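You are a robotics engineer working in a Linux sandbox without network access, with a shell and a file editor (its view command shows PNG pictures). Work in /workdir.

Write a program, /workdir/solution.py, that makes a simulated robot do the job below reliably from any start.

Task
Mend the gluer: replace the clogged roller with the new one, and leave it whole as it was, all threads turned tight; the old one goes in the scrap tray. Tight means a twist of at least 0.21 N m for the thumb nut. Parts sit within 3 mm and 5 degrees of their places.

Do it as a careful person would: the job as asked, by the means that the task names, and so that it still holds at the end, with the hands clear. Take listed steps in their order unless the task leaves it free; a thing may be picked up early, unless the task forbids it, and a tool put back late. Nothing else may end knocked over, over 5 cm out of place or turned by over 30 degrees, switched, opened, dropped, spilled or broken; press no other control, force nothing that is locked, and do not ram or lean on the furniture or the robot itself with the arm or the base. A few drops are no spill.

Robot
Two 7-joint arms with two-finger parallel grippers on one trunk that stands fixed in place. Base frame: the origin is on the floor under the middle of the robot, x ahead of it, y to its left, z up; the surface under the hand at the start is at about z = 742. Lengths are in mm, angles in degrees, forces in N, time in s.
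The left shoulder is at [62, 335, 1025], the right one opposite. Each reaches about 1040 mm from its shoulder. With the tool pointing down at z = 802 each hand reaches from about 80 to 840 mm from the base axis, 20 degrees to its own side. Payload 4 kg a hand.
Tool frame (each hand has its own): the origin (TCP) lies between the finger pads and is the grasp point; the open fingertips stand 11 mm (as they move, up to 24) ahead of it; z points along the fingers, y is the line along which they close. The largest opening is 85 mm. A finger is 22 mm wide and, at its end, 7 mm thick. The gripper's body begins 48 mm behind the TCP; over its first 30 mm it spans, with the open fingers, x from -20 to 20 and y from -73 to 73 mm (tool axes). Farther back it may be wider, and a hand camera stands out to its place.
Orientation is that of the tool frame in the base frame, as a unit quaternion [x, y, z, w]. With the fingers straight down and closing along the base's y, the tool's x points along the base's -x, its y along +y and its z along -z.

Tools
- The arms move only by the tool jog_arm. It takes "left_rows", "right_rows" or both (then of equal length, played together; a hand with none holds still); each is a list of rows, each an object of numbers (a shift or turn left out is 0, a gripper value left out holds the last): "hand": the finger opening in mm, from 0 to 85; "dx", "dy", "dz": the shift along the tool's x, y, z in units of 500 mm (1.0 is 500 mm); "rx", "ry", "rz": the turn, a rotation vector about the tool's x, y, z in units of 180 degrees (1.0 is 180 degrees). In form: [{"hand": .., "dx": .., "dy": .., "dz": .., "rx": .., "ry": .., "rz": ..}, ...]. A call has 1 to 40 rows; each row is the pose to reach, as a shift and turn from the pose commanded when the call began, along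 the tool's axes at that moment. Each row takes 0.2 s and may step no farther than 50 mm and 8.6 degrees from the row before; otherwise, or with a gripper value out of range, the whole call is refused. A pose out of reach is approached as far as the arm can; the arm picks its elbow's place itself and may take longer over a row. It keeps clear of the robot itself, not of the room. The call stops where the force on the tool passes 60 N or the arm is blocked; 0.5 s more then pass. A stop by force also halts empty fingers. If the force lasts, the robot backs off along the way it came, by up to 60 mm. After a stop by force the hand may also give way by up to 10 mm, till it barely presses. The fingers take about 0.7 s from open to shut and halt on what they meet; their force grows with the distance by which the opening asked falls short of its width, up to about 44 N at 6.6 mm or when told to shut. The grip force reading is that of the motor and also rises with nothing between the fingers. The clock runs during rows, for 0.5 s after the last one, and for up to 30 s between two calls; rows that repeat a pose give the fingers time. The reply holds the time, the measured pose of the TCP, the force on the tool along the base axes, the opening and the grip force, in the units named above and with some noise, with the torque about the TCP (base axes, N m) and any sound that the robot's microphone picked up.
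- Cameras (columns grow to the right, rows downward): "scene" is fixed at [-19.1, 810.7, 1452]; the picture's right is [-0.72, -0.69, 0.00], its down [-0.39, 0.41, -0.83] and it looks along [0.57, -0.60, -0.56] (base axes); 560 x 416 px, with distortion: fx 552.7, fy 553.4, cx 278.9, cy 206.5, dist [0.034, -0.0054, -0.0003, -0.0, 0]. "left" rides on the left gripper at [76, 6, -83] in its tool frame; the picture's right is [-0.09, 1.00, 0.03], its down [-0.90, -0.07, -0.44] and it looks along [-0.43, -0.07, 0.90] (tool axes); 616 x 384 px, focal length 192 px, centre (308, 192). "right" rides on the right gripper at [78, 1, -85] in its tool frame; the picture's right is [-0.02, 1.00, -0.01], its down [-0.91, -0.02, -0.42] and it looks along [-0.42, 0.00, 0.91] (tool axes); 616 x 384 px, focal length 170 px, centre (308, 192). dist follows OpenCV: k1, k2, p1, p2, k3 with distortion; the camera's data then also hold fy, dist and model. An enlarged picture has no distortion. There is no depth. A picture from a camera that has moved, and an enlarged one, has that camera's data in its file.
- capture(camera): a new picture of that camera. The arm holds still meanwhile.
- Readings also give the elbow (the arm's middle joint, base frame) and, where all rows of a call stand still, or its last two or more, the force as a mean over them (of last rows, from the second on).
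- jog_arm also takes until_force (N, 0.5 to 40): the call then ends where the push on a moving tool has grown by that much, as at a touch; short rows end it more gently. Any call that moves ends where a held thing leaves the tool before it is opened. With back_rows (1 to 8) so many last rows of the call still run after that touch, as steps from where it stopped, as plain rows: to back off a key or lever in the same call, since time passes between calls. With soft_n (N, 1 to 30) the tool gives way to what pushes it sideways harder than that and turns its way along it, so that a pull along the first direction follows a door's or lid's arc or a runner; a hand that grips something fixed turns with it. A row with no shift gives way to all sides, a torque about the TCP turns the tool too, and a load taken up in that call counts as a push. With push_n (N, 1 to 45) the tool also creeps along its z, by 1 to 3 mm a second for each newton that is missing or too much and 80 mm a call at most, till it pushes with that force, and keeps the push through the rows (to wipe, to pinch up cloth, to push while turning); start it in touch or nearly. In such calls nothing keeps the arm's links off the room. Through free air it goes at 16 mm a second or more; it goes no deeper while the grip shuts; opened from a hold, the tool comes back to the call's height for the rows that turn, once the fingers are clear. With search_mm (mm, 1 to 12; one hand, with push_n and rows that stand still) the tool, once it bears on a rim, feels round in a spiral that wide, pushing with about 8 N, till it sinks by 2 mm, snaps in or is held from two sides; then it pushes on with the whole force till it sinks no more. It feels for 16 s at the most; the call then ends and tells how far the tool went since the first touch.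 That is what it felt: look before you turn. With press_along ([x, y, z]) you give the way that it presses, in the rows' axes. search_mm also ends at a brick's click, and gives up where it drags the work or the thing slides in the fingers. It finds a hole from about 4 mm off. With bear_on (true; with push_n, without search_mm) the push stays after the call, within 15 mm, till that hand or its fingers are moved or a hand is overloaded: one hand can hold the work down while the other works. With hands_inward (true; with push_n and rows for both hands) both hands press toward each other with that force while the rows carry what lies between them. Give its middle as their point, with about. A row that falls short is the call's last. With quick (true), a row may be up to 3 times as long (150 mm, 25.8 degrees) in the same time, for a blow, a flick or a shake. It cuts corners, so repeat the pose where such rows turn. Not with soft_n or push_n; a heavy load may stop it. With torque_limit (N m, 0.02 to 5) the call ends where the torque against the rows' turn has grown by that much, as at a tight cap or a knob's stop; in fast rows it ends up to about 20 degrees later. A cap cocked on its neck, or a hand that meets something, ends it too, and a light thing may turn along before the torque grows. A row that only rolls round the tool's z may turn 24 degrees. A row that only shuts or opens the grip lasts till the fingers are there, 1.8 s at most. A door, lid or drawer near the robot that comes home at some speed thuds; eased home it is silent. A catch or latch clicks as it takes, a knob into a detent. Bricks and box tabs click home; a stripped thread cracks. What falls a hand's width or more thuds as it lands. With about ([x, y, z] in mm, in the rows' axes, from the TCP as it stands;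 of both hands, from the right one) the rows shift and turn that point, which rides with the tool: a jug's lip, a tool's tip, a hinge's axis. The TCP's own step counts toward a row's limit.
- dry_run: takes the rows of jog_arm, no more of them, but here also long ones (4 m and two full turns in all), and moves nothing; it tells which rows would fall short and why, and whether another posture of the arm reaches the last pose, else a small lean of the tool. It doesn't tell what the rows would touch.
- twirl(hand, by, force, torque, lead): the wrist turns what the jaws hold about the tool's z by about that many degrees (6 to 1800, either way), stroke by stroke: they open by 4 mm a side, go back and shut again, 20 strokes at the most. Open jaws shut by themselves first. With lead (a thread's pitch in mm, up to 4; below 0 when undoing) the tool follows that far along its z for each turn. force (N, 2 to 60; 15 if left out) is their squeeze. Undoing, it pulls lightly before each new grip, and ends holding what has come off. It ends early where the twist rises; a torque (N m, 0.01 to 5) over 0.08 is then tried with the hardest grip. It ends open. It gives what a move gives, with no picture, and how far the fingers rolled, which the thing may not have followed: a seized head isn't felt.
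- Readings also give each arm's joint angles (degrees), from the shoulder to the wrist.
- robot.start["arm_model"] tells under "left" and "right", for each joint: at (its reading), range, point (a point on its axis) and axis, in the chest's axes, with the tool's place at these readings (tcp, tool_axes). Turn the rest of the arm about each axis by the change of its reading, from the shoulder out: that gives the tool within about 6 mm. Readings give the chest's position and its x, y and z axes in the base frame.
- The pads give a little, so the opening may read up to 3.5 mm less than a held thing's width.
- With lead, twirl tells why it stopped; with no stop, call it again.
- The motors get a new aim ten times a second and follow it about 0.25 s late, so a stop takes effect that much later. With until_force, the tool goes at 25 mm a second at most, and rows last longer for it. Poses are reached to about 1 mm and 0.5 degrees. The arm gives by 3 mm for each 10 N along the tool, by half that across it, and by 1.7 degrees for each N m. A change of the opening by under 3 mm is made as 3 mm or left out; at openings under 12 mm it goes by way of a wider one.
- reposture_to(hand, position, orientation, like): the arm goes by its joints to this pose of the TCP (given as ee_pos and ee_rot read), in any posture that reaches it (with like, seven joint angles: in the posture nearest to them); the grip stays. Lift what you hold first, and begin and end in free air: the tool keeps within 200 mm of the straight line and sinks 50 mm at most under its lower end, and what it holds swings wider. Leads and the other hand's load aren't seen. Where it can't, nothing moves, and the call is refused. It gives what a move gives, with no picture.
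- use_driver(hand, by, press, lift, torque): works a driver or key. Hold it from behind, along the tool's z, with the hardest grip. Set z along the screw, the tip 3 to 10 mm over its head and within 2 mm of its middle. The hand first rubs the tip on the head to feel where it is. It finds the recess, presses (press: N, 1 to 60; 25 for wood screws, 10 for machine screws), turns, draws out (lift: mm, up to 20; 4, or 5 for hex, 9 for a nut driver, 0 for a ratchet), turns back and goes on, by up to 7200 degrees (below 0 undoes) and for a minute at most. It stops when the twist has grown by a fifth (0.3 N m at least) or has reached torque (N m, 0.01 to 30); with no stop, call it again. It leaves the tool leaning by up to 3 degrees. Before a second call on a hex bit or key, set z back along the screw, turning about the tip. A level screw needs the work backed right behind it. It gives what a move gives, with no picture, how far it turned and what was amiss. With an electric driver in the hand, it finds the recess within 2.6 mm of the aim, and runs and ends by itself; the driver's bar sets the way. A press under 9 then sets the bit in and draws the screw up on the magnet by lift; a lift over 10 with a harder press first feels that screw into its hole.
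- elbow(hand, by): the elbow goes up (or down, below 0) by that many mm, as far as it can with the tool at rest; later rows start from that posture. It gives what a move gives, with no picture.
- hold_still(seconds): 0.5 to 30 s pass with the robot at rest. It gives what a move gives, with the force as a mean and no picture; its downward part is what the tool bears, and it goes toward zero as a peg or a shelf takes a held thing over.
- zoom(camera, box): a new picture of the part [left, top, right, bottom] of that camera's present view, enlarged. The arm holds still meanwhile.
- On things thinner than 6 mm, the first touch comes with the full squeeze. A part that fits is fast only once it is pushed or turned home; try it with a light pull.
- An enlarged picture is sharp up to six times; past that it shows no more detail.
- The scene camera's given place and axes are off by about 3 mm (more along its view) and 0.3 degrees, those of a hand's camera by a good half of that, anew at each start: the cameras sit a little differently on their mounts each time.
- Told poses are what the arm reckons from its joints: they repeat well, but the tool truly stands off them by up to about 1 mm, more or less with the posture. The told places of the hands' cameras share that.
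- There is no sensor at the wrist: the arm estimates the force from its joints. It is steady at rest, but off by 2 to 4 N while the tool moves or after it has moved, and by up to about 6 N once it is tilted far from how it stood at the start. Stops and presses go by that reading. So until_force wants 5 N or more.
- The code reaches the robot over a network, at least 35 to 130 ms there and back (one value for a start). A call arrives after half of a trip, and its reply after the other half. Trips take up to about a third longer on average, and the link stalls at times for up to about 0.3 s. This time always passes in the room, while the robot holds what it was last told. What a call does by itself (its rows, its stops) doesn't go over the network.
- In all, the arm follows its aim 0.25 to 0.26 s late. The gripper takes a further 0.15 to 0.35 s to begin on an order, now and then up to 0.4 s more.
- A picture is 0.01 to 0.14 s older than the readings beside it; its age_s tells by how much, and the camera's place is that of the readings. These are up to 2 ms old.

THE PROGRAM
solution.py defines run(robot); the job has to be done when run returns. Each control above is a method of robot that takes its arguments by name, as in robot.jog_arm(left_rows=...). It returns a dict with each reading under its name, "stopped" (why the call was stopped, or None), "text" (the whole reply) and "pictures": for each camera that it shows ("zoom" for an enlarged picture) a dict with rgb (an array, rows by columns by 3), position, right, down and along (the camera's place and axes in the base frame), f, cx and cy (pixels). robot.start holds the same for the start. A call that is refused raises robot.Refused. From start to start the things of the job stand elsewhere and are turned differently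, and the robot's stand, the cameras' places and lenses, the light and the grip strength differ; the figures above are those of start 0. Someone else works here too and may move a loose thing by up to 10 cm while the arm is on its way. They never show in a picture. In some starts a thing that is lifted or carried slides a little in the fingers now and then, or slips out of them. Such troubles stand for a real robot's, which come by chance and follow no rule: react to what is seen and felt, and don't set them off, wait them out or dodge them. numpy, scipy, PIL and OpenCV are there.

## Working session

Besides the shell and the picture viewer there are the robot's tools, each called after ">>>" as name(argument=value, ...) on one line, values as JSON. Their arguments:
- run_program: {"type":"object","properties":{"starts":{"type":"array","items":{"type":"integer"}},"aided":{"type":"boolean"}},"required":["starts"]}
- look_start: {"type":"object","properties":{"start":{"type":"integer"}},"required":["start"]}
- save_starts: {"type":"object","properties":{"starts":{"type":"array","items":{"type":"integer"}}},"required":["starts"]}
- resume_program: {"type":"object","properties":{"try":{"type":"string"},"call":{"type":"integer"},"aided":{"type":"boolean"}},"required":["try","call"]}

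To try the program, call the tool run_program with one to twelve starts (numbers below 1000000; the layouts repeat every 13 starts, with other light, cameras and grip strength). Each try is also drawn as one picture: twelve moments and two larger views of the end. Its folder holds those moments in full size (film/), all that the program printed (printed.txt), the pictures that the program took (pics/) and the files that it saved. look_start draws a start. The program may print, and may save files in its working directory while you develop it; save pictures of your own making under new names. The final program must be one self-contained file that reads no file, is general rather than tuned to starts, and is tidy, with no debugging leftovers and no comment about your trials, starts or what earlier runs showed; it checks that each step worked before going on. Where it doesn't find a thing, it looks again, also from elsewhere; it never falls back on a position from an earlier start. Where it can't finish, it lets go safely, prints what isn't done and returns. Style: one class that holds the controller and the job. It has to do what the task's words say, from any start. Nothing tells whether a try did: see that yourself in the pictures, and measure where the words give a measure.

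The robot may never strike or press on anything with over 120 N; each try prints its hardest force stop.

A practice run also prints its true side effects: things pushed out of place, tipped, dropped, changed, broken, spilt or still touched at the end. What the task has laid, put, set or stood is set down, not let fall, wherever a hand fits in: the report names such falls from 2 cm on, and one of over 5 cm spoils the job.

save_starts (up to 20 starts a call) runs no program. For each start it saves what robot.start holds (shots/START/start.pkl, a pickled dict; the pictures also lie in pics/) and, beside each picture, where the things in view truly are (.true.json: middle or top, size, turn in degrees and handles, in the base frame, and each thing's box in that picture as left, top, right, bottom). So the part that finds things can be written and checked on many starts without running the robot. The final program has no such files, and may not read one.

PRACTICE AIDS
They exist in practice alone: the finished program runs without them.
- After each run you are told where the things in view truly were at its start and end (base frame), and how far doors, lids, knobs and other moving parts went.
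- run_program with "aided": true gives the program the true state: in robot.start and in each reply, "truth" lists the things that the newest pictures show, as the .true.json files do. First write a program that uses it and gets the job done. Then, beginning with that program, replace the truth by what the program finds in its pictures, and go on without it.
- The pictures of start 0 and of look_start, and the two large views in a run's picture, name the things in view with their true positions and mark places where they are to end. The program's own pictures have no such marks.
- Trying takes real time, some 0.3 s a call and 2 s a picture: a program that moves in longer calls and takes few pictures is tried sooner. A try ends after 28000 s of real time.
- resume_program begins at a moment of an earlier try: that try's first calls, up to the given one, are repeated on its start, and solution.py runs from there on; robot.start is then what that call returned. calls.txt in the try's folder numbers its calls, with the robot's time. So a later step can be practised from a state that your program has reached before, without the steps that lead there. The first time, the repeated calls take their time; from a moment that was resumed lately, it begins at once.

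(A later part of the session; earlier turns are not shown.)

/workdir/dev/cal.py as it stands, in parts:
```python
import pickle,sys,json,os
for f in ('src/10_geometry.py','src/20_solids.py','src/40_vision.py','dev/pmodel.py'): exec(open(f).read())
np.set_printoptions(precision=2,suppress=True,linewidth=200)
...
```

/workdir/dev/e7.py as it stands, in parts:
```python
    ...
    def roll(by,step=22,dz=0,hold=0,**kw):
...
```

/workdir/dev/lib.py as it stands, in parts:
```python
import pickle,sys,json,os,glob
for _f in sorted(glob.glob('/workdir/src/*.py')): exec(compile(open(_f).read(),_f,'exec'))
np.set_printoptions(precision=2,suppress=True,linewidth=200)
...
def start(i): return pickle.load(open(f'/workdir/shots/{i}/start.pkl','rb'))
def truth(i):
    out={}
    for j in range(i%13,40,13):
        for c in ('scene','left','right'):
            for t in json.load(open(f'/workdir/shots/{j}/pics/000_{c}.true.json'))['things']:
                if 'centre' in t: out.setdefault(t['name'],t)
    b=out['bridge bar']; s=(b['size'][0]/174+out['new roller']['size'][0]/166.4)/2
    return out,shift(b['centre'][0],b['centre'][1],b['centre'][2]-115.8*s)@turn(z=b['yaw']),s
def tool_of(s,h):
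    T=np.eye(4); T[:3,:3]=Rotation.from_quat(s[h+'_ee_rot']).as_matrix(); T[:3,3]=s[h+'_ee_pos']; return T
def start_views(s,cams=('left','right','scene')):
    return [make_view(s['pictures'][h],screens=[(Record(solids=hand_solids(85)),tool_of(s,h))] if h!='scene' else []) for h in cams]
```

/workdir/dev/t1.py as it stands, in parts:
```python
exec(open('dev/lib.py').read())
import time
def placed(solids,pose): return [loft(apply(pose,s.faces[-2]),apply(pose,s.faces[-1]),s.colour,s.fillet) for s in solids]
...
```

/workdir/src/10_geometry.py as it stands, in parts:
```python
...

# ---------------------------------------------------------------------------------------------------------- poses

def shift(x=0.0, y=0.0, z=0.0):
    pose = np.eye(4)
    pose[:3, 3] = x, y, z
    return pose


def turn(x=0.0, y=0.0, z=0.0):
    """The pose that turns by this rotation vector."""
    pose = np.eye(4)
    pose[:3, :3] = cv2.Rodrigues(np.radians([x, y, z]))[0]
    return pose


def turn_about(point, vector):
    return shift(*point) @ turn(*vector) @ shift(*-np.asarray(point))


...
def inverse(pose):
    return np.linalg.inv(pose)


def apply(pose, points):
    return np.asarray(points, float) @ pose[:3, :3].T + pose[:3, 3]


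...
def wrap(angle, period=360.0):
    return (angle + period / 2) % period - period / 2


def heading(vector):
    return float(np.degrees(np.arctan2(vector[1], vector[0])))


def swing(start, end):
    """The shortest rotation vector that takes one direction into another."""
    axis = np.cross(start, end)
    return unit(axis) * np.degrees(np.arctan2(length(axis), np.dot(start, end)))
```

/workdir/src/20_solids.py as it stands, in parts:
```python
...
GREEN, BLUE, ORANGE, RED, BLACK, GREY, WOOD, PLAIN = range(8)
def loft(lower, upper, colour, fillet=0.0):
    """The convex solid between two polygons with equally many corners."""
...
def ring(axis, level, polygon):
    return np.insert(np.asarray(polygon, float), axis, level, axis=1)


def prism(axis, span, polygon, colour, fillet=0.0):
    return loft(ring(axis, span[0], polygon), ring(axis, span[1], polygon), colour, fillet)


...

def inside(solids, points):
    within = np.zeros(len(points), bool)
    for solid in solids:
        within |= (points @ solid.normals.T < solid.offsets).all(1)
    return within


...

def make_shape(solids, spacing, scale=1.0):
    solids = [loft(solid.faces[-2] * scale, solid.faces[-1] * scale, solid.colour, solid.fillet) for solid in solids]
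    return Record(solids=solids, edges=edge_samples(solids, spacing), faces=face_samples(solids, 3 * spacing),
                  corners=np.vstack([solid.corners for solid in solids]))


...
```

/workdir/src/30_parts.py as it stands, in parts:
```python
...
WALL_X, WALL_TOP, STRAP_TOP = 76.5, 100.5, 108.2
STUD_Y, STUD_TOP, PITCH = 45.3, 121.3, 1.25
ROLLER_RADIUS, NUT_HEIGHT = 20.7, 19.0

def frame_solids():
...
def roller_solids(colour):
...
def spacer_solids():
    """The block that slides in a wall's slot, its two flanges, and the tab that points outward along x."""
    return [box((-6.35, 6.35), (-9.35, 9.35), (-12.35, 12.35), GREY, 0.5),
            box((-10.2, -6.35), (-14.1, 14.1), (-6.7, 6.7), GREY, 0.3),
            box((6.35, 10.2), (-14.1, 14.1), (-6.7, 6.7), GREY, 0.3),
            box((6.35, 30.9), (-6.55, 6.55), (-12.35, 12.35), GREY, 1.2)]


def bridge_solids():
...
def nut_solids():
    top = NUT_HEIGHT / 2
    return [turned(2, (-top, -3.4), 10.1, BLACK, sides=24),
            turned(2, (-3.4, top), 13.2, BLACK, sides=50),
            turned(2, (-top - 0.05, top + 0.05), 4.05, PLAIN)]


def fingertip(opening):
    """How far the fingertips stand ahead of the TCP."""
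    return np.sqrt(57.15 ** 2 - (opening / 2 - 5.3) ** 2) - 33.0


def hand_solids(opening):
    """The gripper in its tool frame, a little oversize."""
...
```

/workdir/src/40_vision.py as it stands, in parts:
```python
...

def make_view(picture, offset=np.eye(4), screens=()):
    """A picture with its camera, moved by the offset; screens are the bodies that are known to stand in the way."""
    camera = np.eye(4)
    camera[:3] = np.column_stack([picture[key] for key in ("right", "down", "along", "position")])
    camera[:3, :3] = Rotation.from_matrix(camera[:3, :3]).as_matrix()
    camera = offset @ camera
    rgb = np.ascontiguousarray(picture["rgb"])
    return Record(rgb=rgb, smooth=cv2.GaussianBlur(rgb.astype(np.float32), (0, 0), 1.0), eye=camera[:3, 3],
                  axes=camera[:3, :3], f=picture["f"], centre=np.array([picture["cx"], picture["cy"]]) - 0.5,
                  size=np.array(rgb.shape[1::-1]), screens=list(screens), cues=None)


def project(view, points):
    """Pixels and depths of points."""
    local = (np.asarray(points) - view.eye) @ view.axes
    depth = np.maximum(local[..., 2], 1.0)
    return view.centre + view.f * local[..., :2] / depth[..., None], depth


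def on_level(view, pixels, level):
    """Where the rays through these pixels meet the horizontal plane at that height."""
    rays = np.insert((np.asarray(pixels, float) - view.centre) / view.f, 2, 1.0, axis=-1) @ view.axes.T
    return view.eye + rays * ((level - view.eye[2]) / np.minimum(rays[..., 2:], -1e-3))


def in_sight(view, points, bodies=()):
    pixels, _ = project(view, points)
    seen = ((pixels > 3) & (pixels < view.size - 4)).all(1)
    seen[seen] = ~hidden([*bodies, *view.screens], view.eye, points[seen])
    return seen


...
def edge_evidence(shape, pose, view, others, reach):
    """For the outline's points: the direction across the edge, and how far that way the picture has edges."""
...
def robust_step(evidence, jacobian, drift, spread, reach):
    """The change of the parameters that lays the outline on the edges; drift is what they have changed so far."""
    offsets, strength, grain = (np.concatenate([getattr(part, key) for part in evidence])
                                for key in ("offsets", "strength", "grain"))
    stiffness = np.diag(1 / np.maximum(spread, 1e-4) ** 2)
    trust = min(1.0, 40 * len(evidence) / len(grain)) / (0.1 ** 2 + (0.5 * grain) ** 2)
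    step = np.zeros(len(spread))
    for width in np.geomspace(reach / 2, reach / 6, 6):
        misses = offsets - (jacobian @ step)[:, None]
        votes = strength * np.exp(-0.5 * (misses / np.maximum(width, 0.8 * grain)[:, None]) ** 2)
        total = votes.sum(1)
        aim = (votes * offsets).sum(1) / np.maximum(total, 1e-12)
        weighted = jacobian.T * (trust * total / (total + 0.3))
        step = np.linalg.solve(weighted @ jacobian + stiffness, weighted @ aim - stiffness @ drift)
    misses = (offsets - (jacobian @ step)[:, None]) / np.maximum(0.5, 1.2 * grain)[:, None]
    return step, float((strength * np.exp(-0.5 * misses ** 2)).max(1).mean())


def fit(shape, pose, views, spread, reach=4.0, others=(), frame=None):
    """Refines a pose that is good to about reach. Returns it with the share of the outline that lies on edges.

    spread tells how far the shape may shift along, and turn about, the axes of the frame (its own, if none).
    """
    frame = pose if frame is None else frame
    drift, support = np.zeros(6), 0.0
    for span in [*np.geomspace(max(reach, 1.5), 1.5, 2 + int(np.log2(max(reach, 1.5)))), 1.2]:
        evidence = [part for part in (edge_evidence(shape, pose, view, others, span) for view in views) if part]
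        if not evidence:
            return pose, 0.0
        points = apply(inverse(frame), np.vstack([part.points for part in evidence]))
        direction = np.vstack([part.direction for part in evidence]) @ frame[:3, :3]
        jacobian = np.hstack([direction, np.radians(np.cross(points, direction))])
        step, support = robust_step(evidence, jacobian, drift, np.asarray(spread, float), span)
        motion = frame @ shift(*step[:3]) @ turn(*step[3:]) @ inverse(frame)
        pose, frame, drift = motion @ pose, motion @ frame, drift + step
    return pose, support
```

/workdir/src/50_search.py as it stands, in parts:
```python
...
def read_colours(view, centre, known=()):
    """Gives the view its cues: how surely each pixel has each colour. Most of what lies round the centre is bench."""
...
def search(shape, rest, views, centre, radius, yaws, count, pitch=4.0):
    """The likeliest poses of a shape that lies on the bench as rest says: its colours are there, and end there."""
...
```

View /workdir/v/a.png

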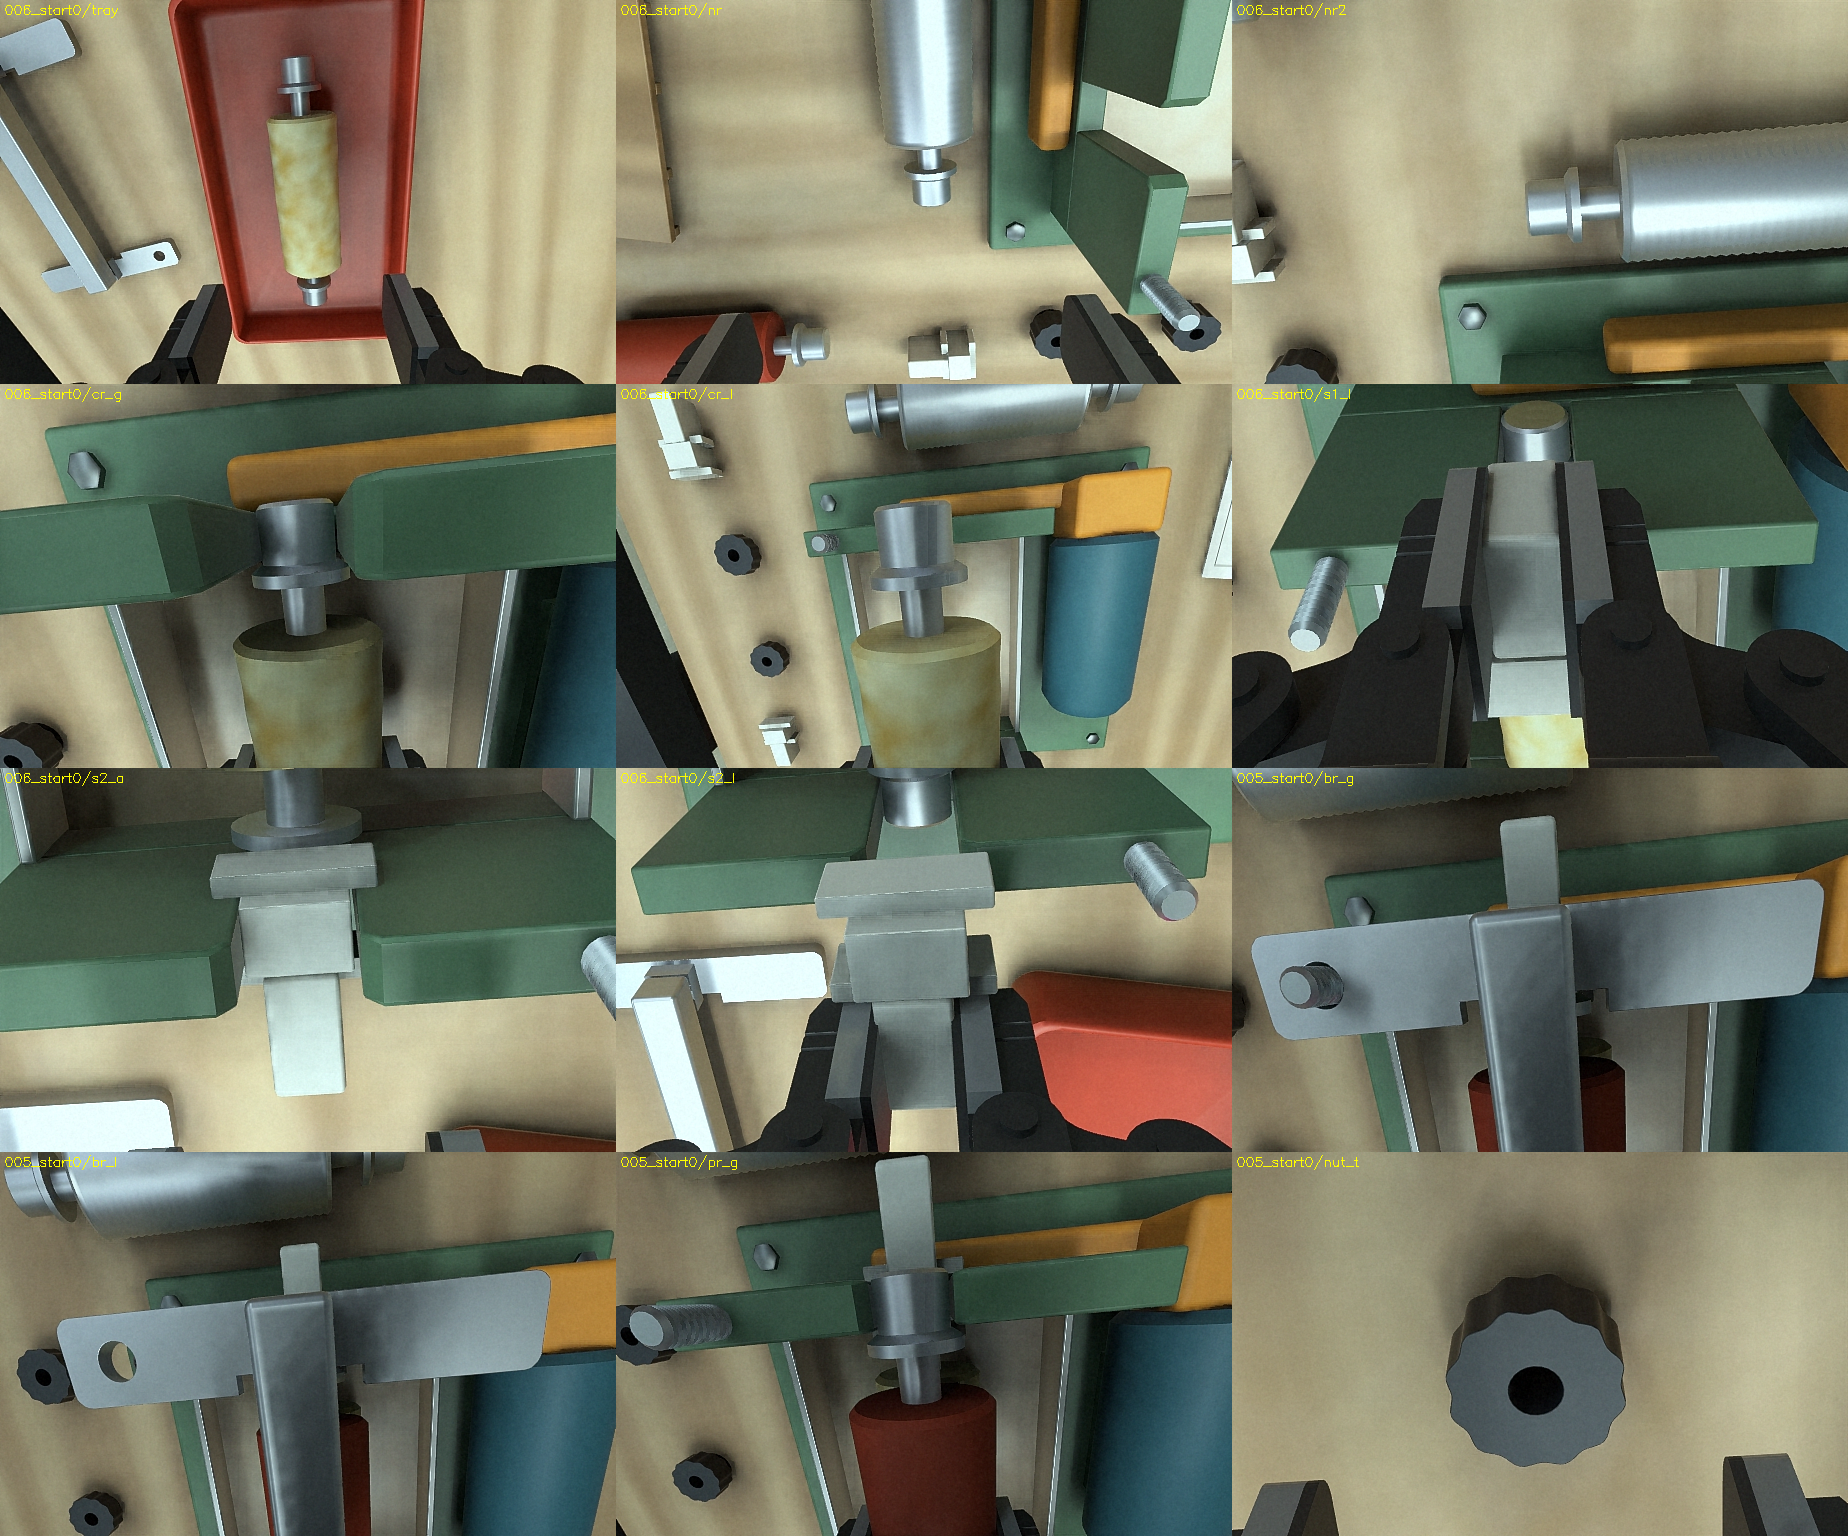

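```bash
cd /workdir && python - <<'E'
s=open('src/10_geometry.py').read()
s=s.replace('''def turn_about(''','''def stretch(x, y, z):
    return np.diag([x, y, z, 1.0])


def turn_about(''')
s+='''def level_frame(pose):
    """The upright frame with a pose's origin and heading."""
    return shift(*pose[:3, 3]) @ turn(z=heading(pose[:3, 0]))


def raised(pose, height):
    return shift(z=height) @ pose


def lean_and_yaw(tool):
    """Splits a tool's orientation into its lean from straight down and the heading of its x axis."""
    lean = swing(DOWN[:3, 2], tool[:3, 2])
    return lean, heading((turn(*-lean) @ tool)[:3, 0])


def tool_pose(position, yaw, lean=(0.0, 0.0, 0.0)):
    return shift(*position) @ turn(*lean) @ turn(z=yaw) @ DOWN


'''
s=s.replace('''------ poses

''','''------ poses

DOWN = np.diag([1.0, -1.0, -1.0, 1.0])


''')
open('src/10_geometry.py','w').write(s)

s=open('src/20_solids.py').read()
s=s.replace('''def inside(solids, points):''','''def inside(solids, points, margin=0.0):''').replace("< solid.offsets).all(1)","< solid.offsets + margin).all(1)")
s=s.replace('''def make_shape(solids, spacing, scale=1.0):
    solids = [loft(solid.faces[-2] * scale, solid.faces[-1] * scale, solid.colour, solid.fillet) for solid in solids]
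''','''def placed(solids, pose):
    return [loft(*(apply(pose, end) for end in solid.faces[-2:]), solid.colour, solid.fillet) for solid in solids]


def make_shape(solids, spacing, scale=1.0):
    solids = placed(solids, stretch(scale, scale, scale))
''')
open('src/20_solids.py','w').write(s)

s=open('src/30_parts.py').read()
s=s.replace('''def fingertip(''','''def tray_solids():
    """The scrap tray at a usual size, about the middle of its foot."""
    corners = np.array([(1, 1), (-1, 1), (-1, -1), (1, -1)])
    foot, rim = np.array([111, 56.5]), np.array([116, 61.5])
    solids = [prism(2, (0, TRAY_FLOOR), corners * foot, RED)]
    for a, b in zip(corners, np.roll(corners, -1, axis=0)):
        lower, upper = ([a * half, b * half, b * (half - 4), a * (half - 4)] for half in (foot, rim))
        solids.append(loft(ring(2, 0, lower), ring(2, 36, upper), RED))
    return solids


def fingertip(''').replace("ROLLER_RADIUS, NUT_HEIGHT = 20.7, 19.0","ROLLER_RADIUS, NUT_HEIGHT, TRAY_FLOOR = 20.7, 19.0, 3.5")
s=s.replace("STUD_Y, STUD_TOP, PITCH = 45.3, 121.3, 1.25","STUD_Y, STUD_TOP, PITCH, THREAD = 45.3, 121.3, 1.25, 8.0")
s+='''def make_parts(scale):
    """The gluer's parts by name, at this size.

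    Each has its seat in the gluer's frame, how far above that it first meets its guides (entry), the turns that leave
    it the same (twins), the ways to lie on the bench (rests) and the tool poses to hold it by, with a price each.
    """
    def kind(solids, spacing, width, holds, twins, rests, leans=(0, 12, -12, 24, -24)):
        grips = [(shift(x * scale, 0, z * scale) @ turn(z=yaw) @ turn(y=lean) @ DOWN
                  @ shift(z=depth * scale - fingertip(width * scale)), price)
                 for (x, z, depth, yaw, price), lean in product(holds, leans)]
        return dict(shape=make_shape(solids, spacing, scale), width=width * scale, grips=grips, twins=twins,
                    rests=[shift(z=height * scale) @ pose for height, pose in rests])

    def roller(colour):
        return kind(roller_solids(colour), 2.0, 2 * ROLLER_RADIUS, [(0, 0, 12, 0, 0), (0, 0, 7, 0, 8)],
                    [turn(z=a) @ turn(x=b) for a in (0, 180) for b in range(0, 360, 15)], [(ROLLER_RADIUS, turn())])

    nut = kind(nut_solids(), 1.0, 26.3, [(0, 3, 7, 0, 0)], [turn(z=a) for a in range(0, 360, 30)],
               [(NUT_HEIGHT / 2, turn())], leans=(0,))
    spacer = kind(spacer_solids(), 1.0, 13.1, [(22.5, 0, 8, 180, 0), (22.5, 0, 8, 0, 40)], [turn(), turn(x=180)],
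                  [(12.35, turn())])
    bridge = kind(bridge_solids(), 2.0, 14.9, [(0, 22.6, 8.5, 0, 0)], [turn(), turn(z=180)], [(0, turn())])
    nut_level = STRAP_TOP + NUT_HEIGHT / 2
    table = [("clogged roller", roller(PLAIN), (0, 0, 47.3), 0, WALL_TOP + 12.6),
             ("new roller", roller(GREY), (0, 0, 47.3), 0, WALL_TOP + 12.6),
             ("left spacer", spacer, (WALL_X, 0, 69.1), 180, WALL_TOP + 12.35),
             ("right spacer", spacer, (WALL_X, 0, 69.1), 0, WALL_TOP + 12.35),
             ("pressure roller", roller(RED), (0, 0, 90.6), 0, WALL_TOP + 12.6),
             ("bridge", bridge, (0, 0, WALL_TOP), 0, STUD_TOP),
             ("left nut", nut, (WALL_X, STUD_Y, nut_level), 180, STUD_TOP + NUT_HEIGHT / 2),
             ("right nut", nut, (WALL_X, STUD_Y, nut_level), 0, STUD_TOP + NUT_HEIGHT / 2)]
    return {name: Record(name=name, seat=turn(z=yaw) @ shift(*np.multiply(place, scale)), pose=None, seated=False,
                         entry=(gate - place[2]) * scale, threaded=fields is nut, size_spread=0.0, **fields)
            for name, fields, place, yaw, gate in table}


def make_tray():
    return Record(name="scrap tray", shape=make_shape(tray_solids(), 4.0), rests=[turn()], pose=None, seated=False,
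                  size_spread=0.06)


'''
open('src/30_parts.py','w').write(s)

s=open('src/40_vision.py').read()
i=s.index('def make_view'); j=s.index('def project')
s=s[:i]+'''def make_view(picture, tool=None, opening=None):
    """A picture with its camera; that of a hand also knows the tool's pose and the gripper that stands in its way."""
    axes = Rotation.from_matrix(np.column_stack([picture[key] for key in ("right", "down", "along")])).as_matrix()
    rgb = np.ascontiguousarray(picture["rgb"])
    return Record(rgb=rgb, smooth=cv2.GaussianBlur(rgb.astype(np.float32), (0, 0), 1.0), axes=axes, f=picture["f"],
                  eye=np.array(picture["position"], float), centre=np.array([picture["cx"], picture["cy"]]) - 0.5,
                  size=np.array(rgb.shape[1::-1]), tool=tool,
                  screens=[] if tool is None else [(Record(solids=hand_solids(opening)), tool)])


def moved(view, motion):
    return Record(**{**vars(view), "eye": apply(motion, view.eye), "axes": motion[:3, :3] @ view.axes})


def remounted(view, mount):
    """The view with its camera moved on the hand."""
    return moved(view, view.tool @ mount @ inverse(view.tool))


'''+s[j:]
i=s.index('def on_level'); j=s.index('def in_sight')
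s=s[:i]+s[j:]
i=s.index('def fit(')
s=s[:i]+'''def leverage(evidence, frame):
    """How the outline moves across its edges as it shifts along, turns about and stretches along the frame's axes."""
    points, direction = apply(inverse(frame), evidence.points), evidence.direction @ frame[:3, :3]
    return np.hstack([direction, np.radians(np.cross(points, direction)), points * direction])


def motion_of(change):
    return shift(*change[:3]) @ turn(*change[3:6])


def narrowing(reach):
    return [*np.geomspace(reach, 1.5, 2 + int(1.5 * np.log2(reach))), 1.2]


def fit(shape, pose, views, spread, reach, others=(), frame=None):
    """Refines a pose that is good to about reach. Returns it with the share of the outline that lies on edges.

    spread tells how far the shape may shift along, turn about and, if given, stretch along the axes of the frame.
    """
    frame = level_frame(pose) if frame is None else frame
    spread, drift, support = np.r_[spread, np.zeros(9 - len(spread))], np.zeros(9), 0.0
    for span in narrowing(reach):
        evidence = [part for part in (edge_evidence(shape, pose, view, others, span) for view in views) if part]
        if not evidence:
            return pose, 0.0
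        step, support = robust_step(evidence, np.vstack([leverage(part, frame) for part in evidence]), drift, spread,
                                    span)
        pose = frame @ motion_of(step) @ stretch(*1 + step[6:]) @ inverse(frame) @ pose
        frame, drift = frame @ motion_of(step), drift + step
    return pose, support


def calibrate(shape, others, pose, scale, views, reach, mount=None):
    """Finds an upright shape's pose and scale from views all round it; others are the bodies that sit on it.

    If the views are a hand's and its camera's mount is given, that is refined too. Returns all three and the support.
    """
    spread = np.r_[20, 20, 20, 0, 0, 10, 0.1, np.repeat([2.0, 0.25], 3) * (mount is not None),
                   [2.0 if mount is None else 0.25] * 3 * len(views)]
    drift, support = np.zeros(len(spread)), 0.0
    for span in [reach, *narrowing(reach)]:
        sized = pose @ stretch(scale, scale, scale)
        evidence, blocks = [], []
        for index, view in enumerate(views):
            slack = slice(13 + 3 * index, 16 + 3 * index)
            view = moved(view if mount is None else remounted(view, mount), shift(*drift[slack]))
            part = edge_evidence(shape, sized, view, [(other, sized @ seat) for other, seat in others], span)
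            if part:
                block, own = np.zeros((len(part.points), len(spread))), leverage(part, pose)
                block[:, :6], block[:, 6], block[:, slack] = own[:, :6], own[:, 6:].sum(1), -part.direction
                if mount is not None:
                    bracket = shift(*apply(inverse(view.tool), view.eye))
                    block[:, 7:13] = -leverage(part, view.tool @ bracket)[:, :6]
                evidence.append(part)
                blocks.append(block)
        if not evidence:
            return pose, scale, mount, 0.0
        step, support = robust_step(evidence, np.vstack(blocks), drift, spread, span)
        pose, scale, drift = pose @ motion_of(step), scale * (1 + step[6]), drift + step
        if mount is not None:
            mount = bracket @ motion_of(step[7:]) @ inverse(bracket) @ mount
    return pose, scale, mount, support


'''
s=s.replace("np.maximum(spread, 1e-4)","np.maximum(spread, 1e-7)")
open('src/40_vision.py','w').write(s)
s=open('dev/lib.py').read()
s=s[:s.index('def start_views')]+'''def start_views(s,cams=('left','right','scene')):
    return [make_view(s['pictures'][h],*((tool_of(s,h),85) if h!='scene' else ())) for h in cams]
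'''
s=s.replace("sorted(glob.glob('/workdir/src/*.py'))","sorted(glob.glob('/workdir/src/*.py'))")
open('dev/lib.py','w').write(s)
E
cat > dev/t3.py <<'E'
exec(open('dev/lib.py').read())
import time
t0=time.time()
parts=make_parts(1.0); others=[(p.shape,p.seat) for n,p in parts.items() if n!='new roller']
whole=make_shape(frame_solids()+[s for sh,seat in others for s in placed(sh.solids,seat)],4)
print(time.time()-t0,len(whole.edges))
big=make_shape(whole.solids,4,1.05)
for i in range(int(sys.argv[1]),40,2):
    s=start(i); T,G,sc=truth(i); t0=time.time()
    c=np.array([550,100,742.])
    vs=[read_colours(v,c) for v in start_views(s)]
    p=search(big,np.eye(4),vs,c,700,np.arange(0,360,10),1,pitch=6)[0]
    r=[calibrate(whole,[],p,k,vs,14) for k in (0.98,1.12)]
    print(i,[(np.r_[p[:3,3]-G[:3,3],wrap(heading(p[:3,0])-heading(G[:3,0])),100*(k/sc-1)].round(1).tolist(),round(u,2)) for p,k,_,u in r],round(time.time()-t0,1))
E
export OMP_NUM_THREADS=1 OPENBLAS_NUM_THREADS=1; python dev/t3.py 0 > /tmp/a.txt & python dev/t3.py 1 > /tmp/b.txt; wait; cat /tmp/a.txt /tmp/b.txt
```

```text
0.4169735908508301 9444
0 [([0.2, -1.6, -4.2, 0.1, 0.5], 0.7), ([0.2, -1.6, -4.3, 0.1, 0.5], 0.7)] 3.7
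2 [([3.9, -0.7, -1.4, 0.4, 0.7], 0.65), ([3.9, -0.7, -1.6, 0.4, 0.8], 0.65)] 3.7
4 [([-1.8, 6.9, 3.0, 0.2, -1.1], 0.57), ([-4.2, 15.1, 13.1, 0.9, 3.2], 0.39)] 3.6
6 [([3.5, -0.5, -6.4, -0.0, 0.8], 0.66), ([3.6, -0.5, -6.5, -0.0, 0.8], 0.66)] 3.7
8 [([1.0, 0.9, 1.9, 0.0, -0.1], 0.67), ([1.1, 0.9, 2.0, 0.0, -0.1], 0.67)] 3.8
10 [([1.3, -2.5, 1.3, -0.2, -0.6], 0.64), ([-4.6, 0.7, 2.5, -6.6, 6.1], 0.37)] 3.7
12 [([1.1, -0.1, -2.7, -0.3, 0.6], 0.69), ([1.2, -0.1, -2.9, -0.3, 0.6], 0.69)] 3.8
14 [([-0.8, -3.2, -1.9, -0.1, 0.3], 0.67), ([-0.7, -3.2, -2.0, -0.1, 0.3], 0.67)] 3.8
16 [([-0.4, -3.0, 0.3, 0.2, -0.2], 0.67), ([-0.4, -3.0, 0.2, 0.2, -0.2], 0.67)] 3.9
18 [([2.6, -1.3, -1.5, 0.4, 0.0], 0.68), ([2.6, -1.3, -1.6, 0.4, 0.0], 0.68)] 3.9
20 [([-2.0, 4.7, 15.4, -0.7, -17.3], 0.38), ([0.5, -1.8, 2.4, 0.0, -0.3], 0.68)] 3.9
22 [([-4.7, -7.3, 13.1, -0.3, -7.2], 0.46), ([-0.5, -1.8, 2.1, -0.0, 0.0], 0.66)] 3.8
24 [([2.1, 1.2, 1.7, 0.6, -0.3], 0.68), ([2.2, 1.2, 1.6, 0.6, -0.3], 0.68)] 3.7
26 [([1.4, 0.0, 2.5, 0.3, 0.2], 0.69), ([1.4, 0.0, 2.4, 0.3, 0.2], 0.69)] 3.7
28 [([-0.2, -1.3, -0.9, 0.3, 0.2], 0.69), ([-0.2, -1.3, -1.0, 0.3, 0.3], 0.69)] 3.8
30 [([-7.2, -1.4, 13.9, 0.3, -2.8], 0.53), ([-8.1, -2.4, 18.1, 0.3, 1.1], 0.4)] 3.7
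32 [([6.0, -3.0, -5.4, -0.0, 0.8], 0.64), ([6.1, -3.0, -5.5, -0.0, 0.8], 0.64)] 3.7
34 [([-1.3, -0.2, 1.0, -0.4, -0.4], 0.67), ([-1.2, -0.2, 0.9, -0.4, -0.4], 0.67)] 3.7
36 [([-3.9, -0.9, -0.9, -0.6, -0.1], 0.58), ([-8.9, -5.5, 14.0, 2.9, 5.3], 0.36)] 3.6
38 [([0.3, 0.9, -0.3, -0.5, 0.1], 0.66), ([0.4, 0.9, -0.4, -0.5, 0.1], 0.66)] 3.7
0.41392970085144043 9444
1 [([-1.3, -3.8, 4.0, 0.0, -0.4], 0.67), ([-1.2, -3.8, 3.8, 0.0, -0.3], 0.67)] 3.6
3 [([0.7, -1.7, 2.4, 0.3, 0.2], 0.66), ([0.8, -1.7, 2.3, 0.3, 0.3], 0.66)] 3.6
5 [([-0.3, 0.0, -0.1, 0.3, 0.0], 0.65), ([-0.2, 0.0, -0.2, 0.3, 0.0], 0.65)] 3.6
7 [([-2.7, 4.9, -1.9, -0.1, -6.4], 0.45), ([1.6, -0.1, 1.3, -0.1, 0.0], 0.71)] 3.7
9 [([0.7, 0.6, -1.2, 0.1, 0.5], 0.68), ([0.7, 0.7, -1.4, 0.1, 0.6], 0.68)] 3.8
11 [([-0.5, -1.8, 2.1, 0.3, -0.3], 0.68), ([-0.4, -1.8, 2.0, 0.3, -0.3], 0.68)] 3.7
13 [([-1.1, 0.5, 1.3, 0.1, -0.2], 0.68), ([-1.0, 0.5, 1.2, 0.1, -0.2], 0.68)] 3.8
15 [([2.0, 0.1, -1.0, 0.3, -0.4], 0.68), ([2.0, 0.1, -1.2, 0.3, -0.4], 0.68)] 3.8
17 [([-1.7, 4.2, 8.3, 0.3, -1.2], 0.58), ([-2.6, 4.8, 10.2, 0.3, -1.4], 0.58)] 3.9
19 [([0.7, -0.5, 0.0, 0.0, -0.4], 0.62), ([0.8, -0.5, -0.2, 0.0, -0.4], 0.62)] 3.8
21 [([0.4, -0.8, 1.6, 0.0, 0.3], 0.67), ([0.5, -0.8, 1.5, 0.0, 0.4], 0.67)] 3.9
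23 [([-0.4, 0.9, 3.9, -0.4, -0.5], 0.66), ([-0.4, 0.9, 3.7, -0.4, -0.4], 0.66)] 3.8
25 [([-0.1, -1.4, 0.4, -0.4, -0.5], 0.68), ([-2.5, 7.4, -8.6, -1.2, 10.3], 0.38)] 3.8
27 [([0.9, 0.4, 1.1, 0.3, -0.1], 0.67), ([1.0, 0.4, 0.9, 0.3, -0.0], 0.67)] 3.7
29 [([1.8, -0.9, 3.0, 0.1, -0.4], 0.67), ([1.8, -0.9, 2.9, 0.1, -0.3], 0.67)] 3.7
31 [([-1.0, -1.4, -3.1, 0.4, 0.5], 0.64), ([-1.0, -1.4, -3.2, 0.4, 0.6], 0.64)] 3.7
33 [([0.8, -2.7, -4.0, 0.0, 0.2], 0.66), ([0.9, -2.7, -4.2, 0.0, 0.3], 0.68)] 3.8
35 [([-1.0, -2.2, 1.4, 0.2, -0.3], 0.67), ([-0.9, -2.2, 1.3, 0.2, -0.2], 0.67)] 3.7
37 [([2.4, -3.0, -1.1, 0.2, 0.3], 0.65), ([-1.4, -1.3, 2.3, 0.2, -0.2], 0.7)] 3.6
39 [([1.4, -0.8, -1.5, 0.3, 0.4], 0.7), ([1.5, -0.8, -1.6, 0.3, 0.5], 0.7)] 3.8
```

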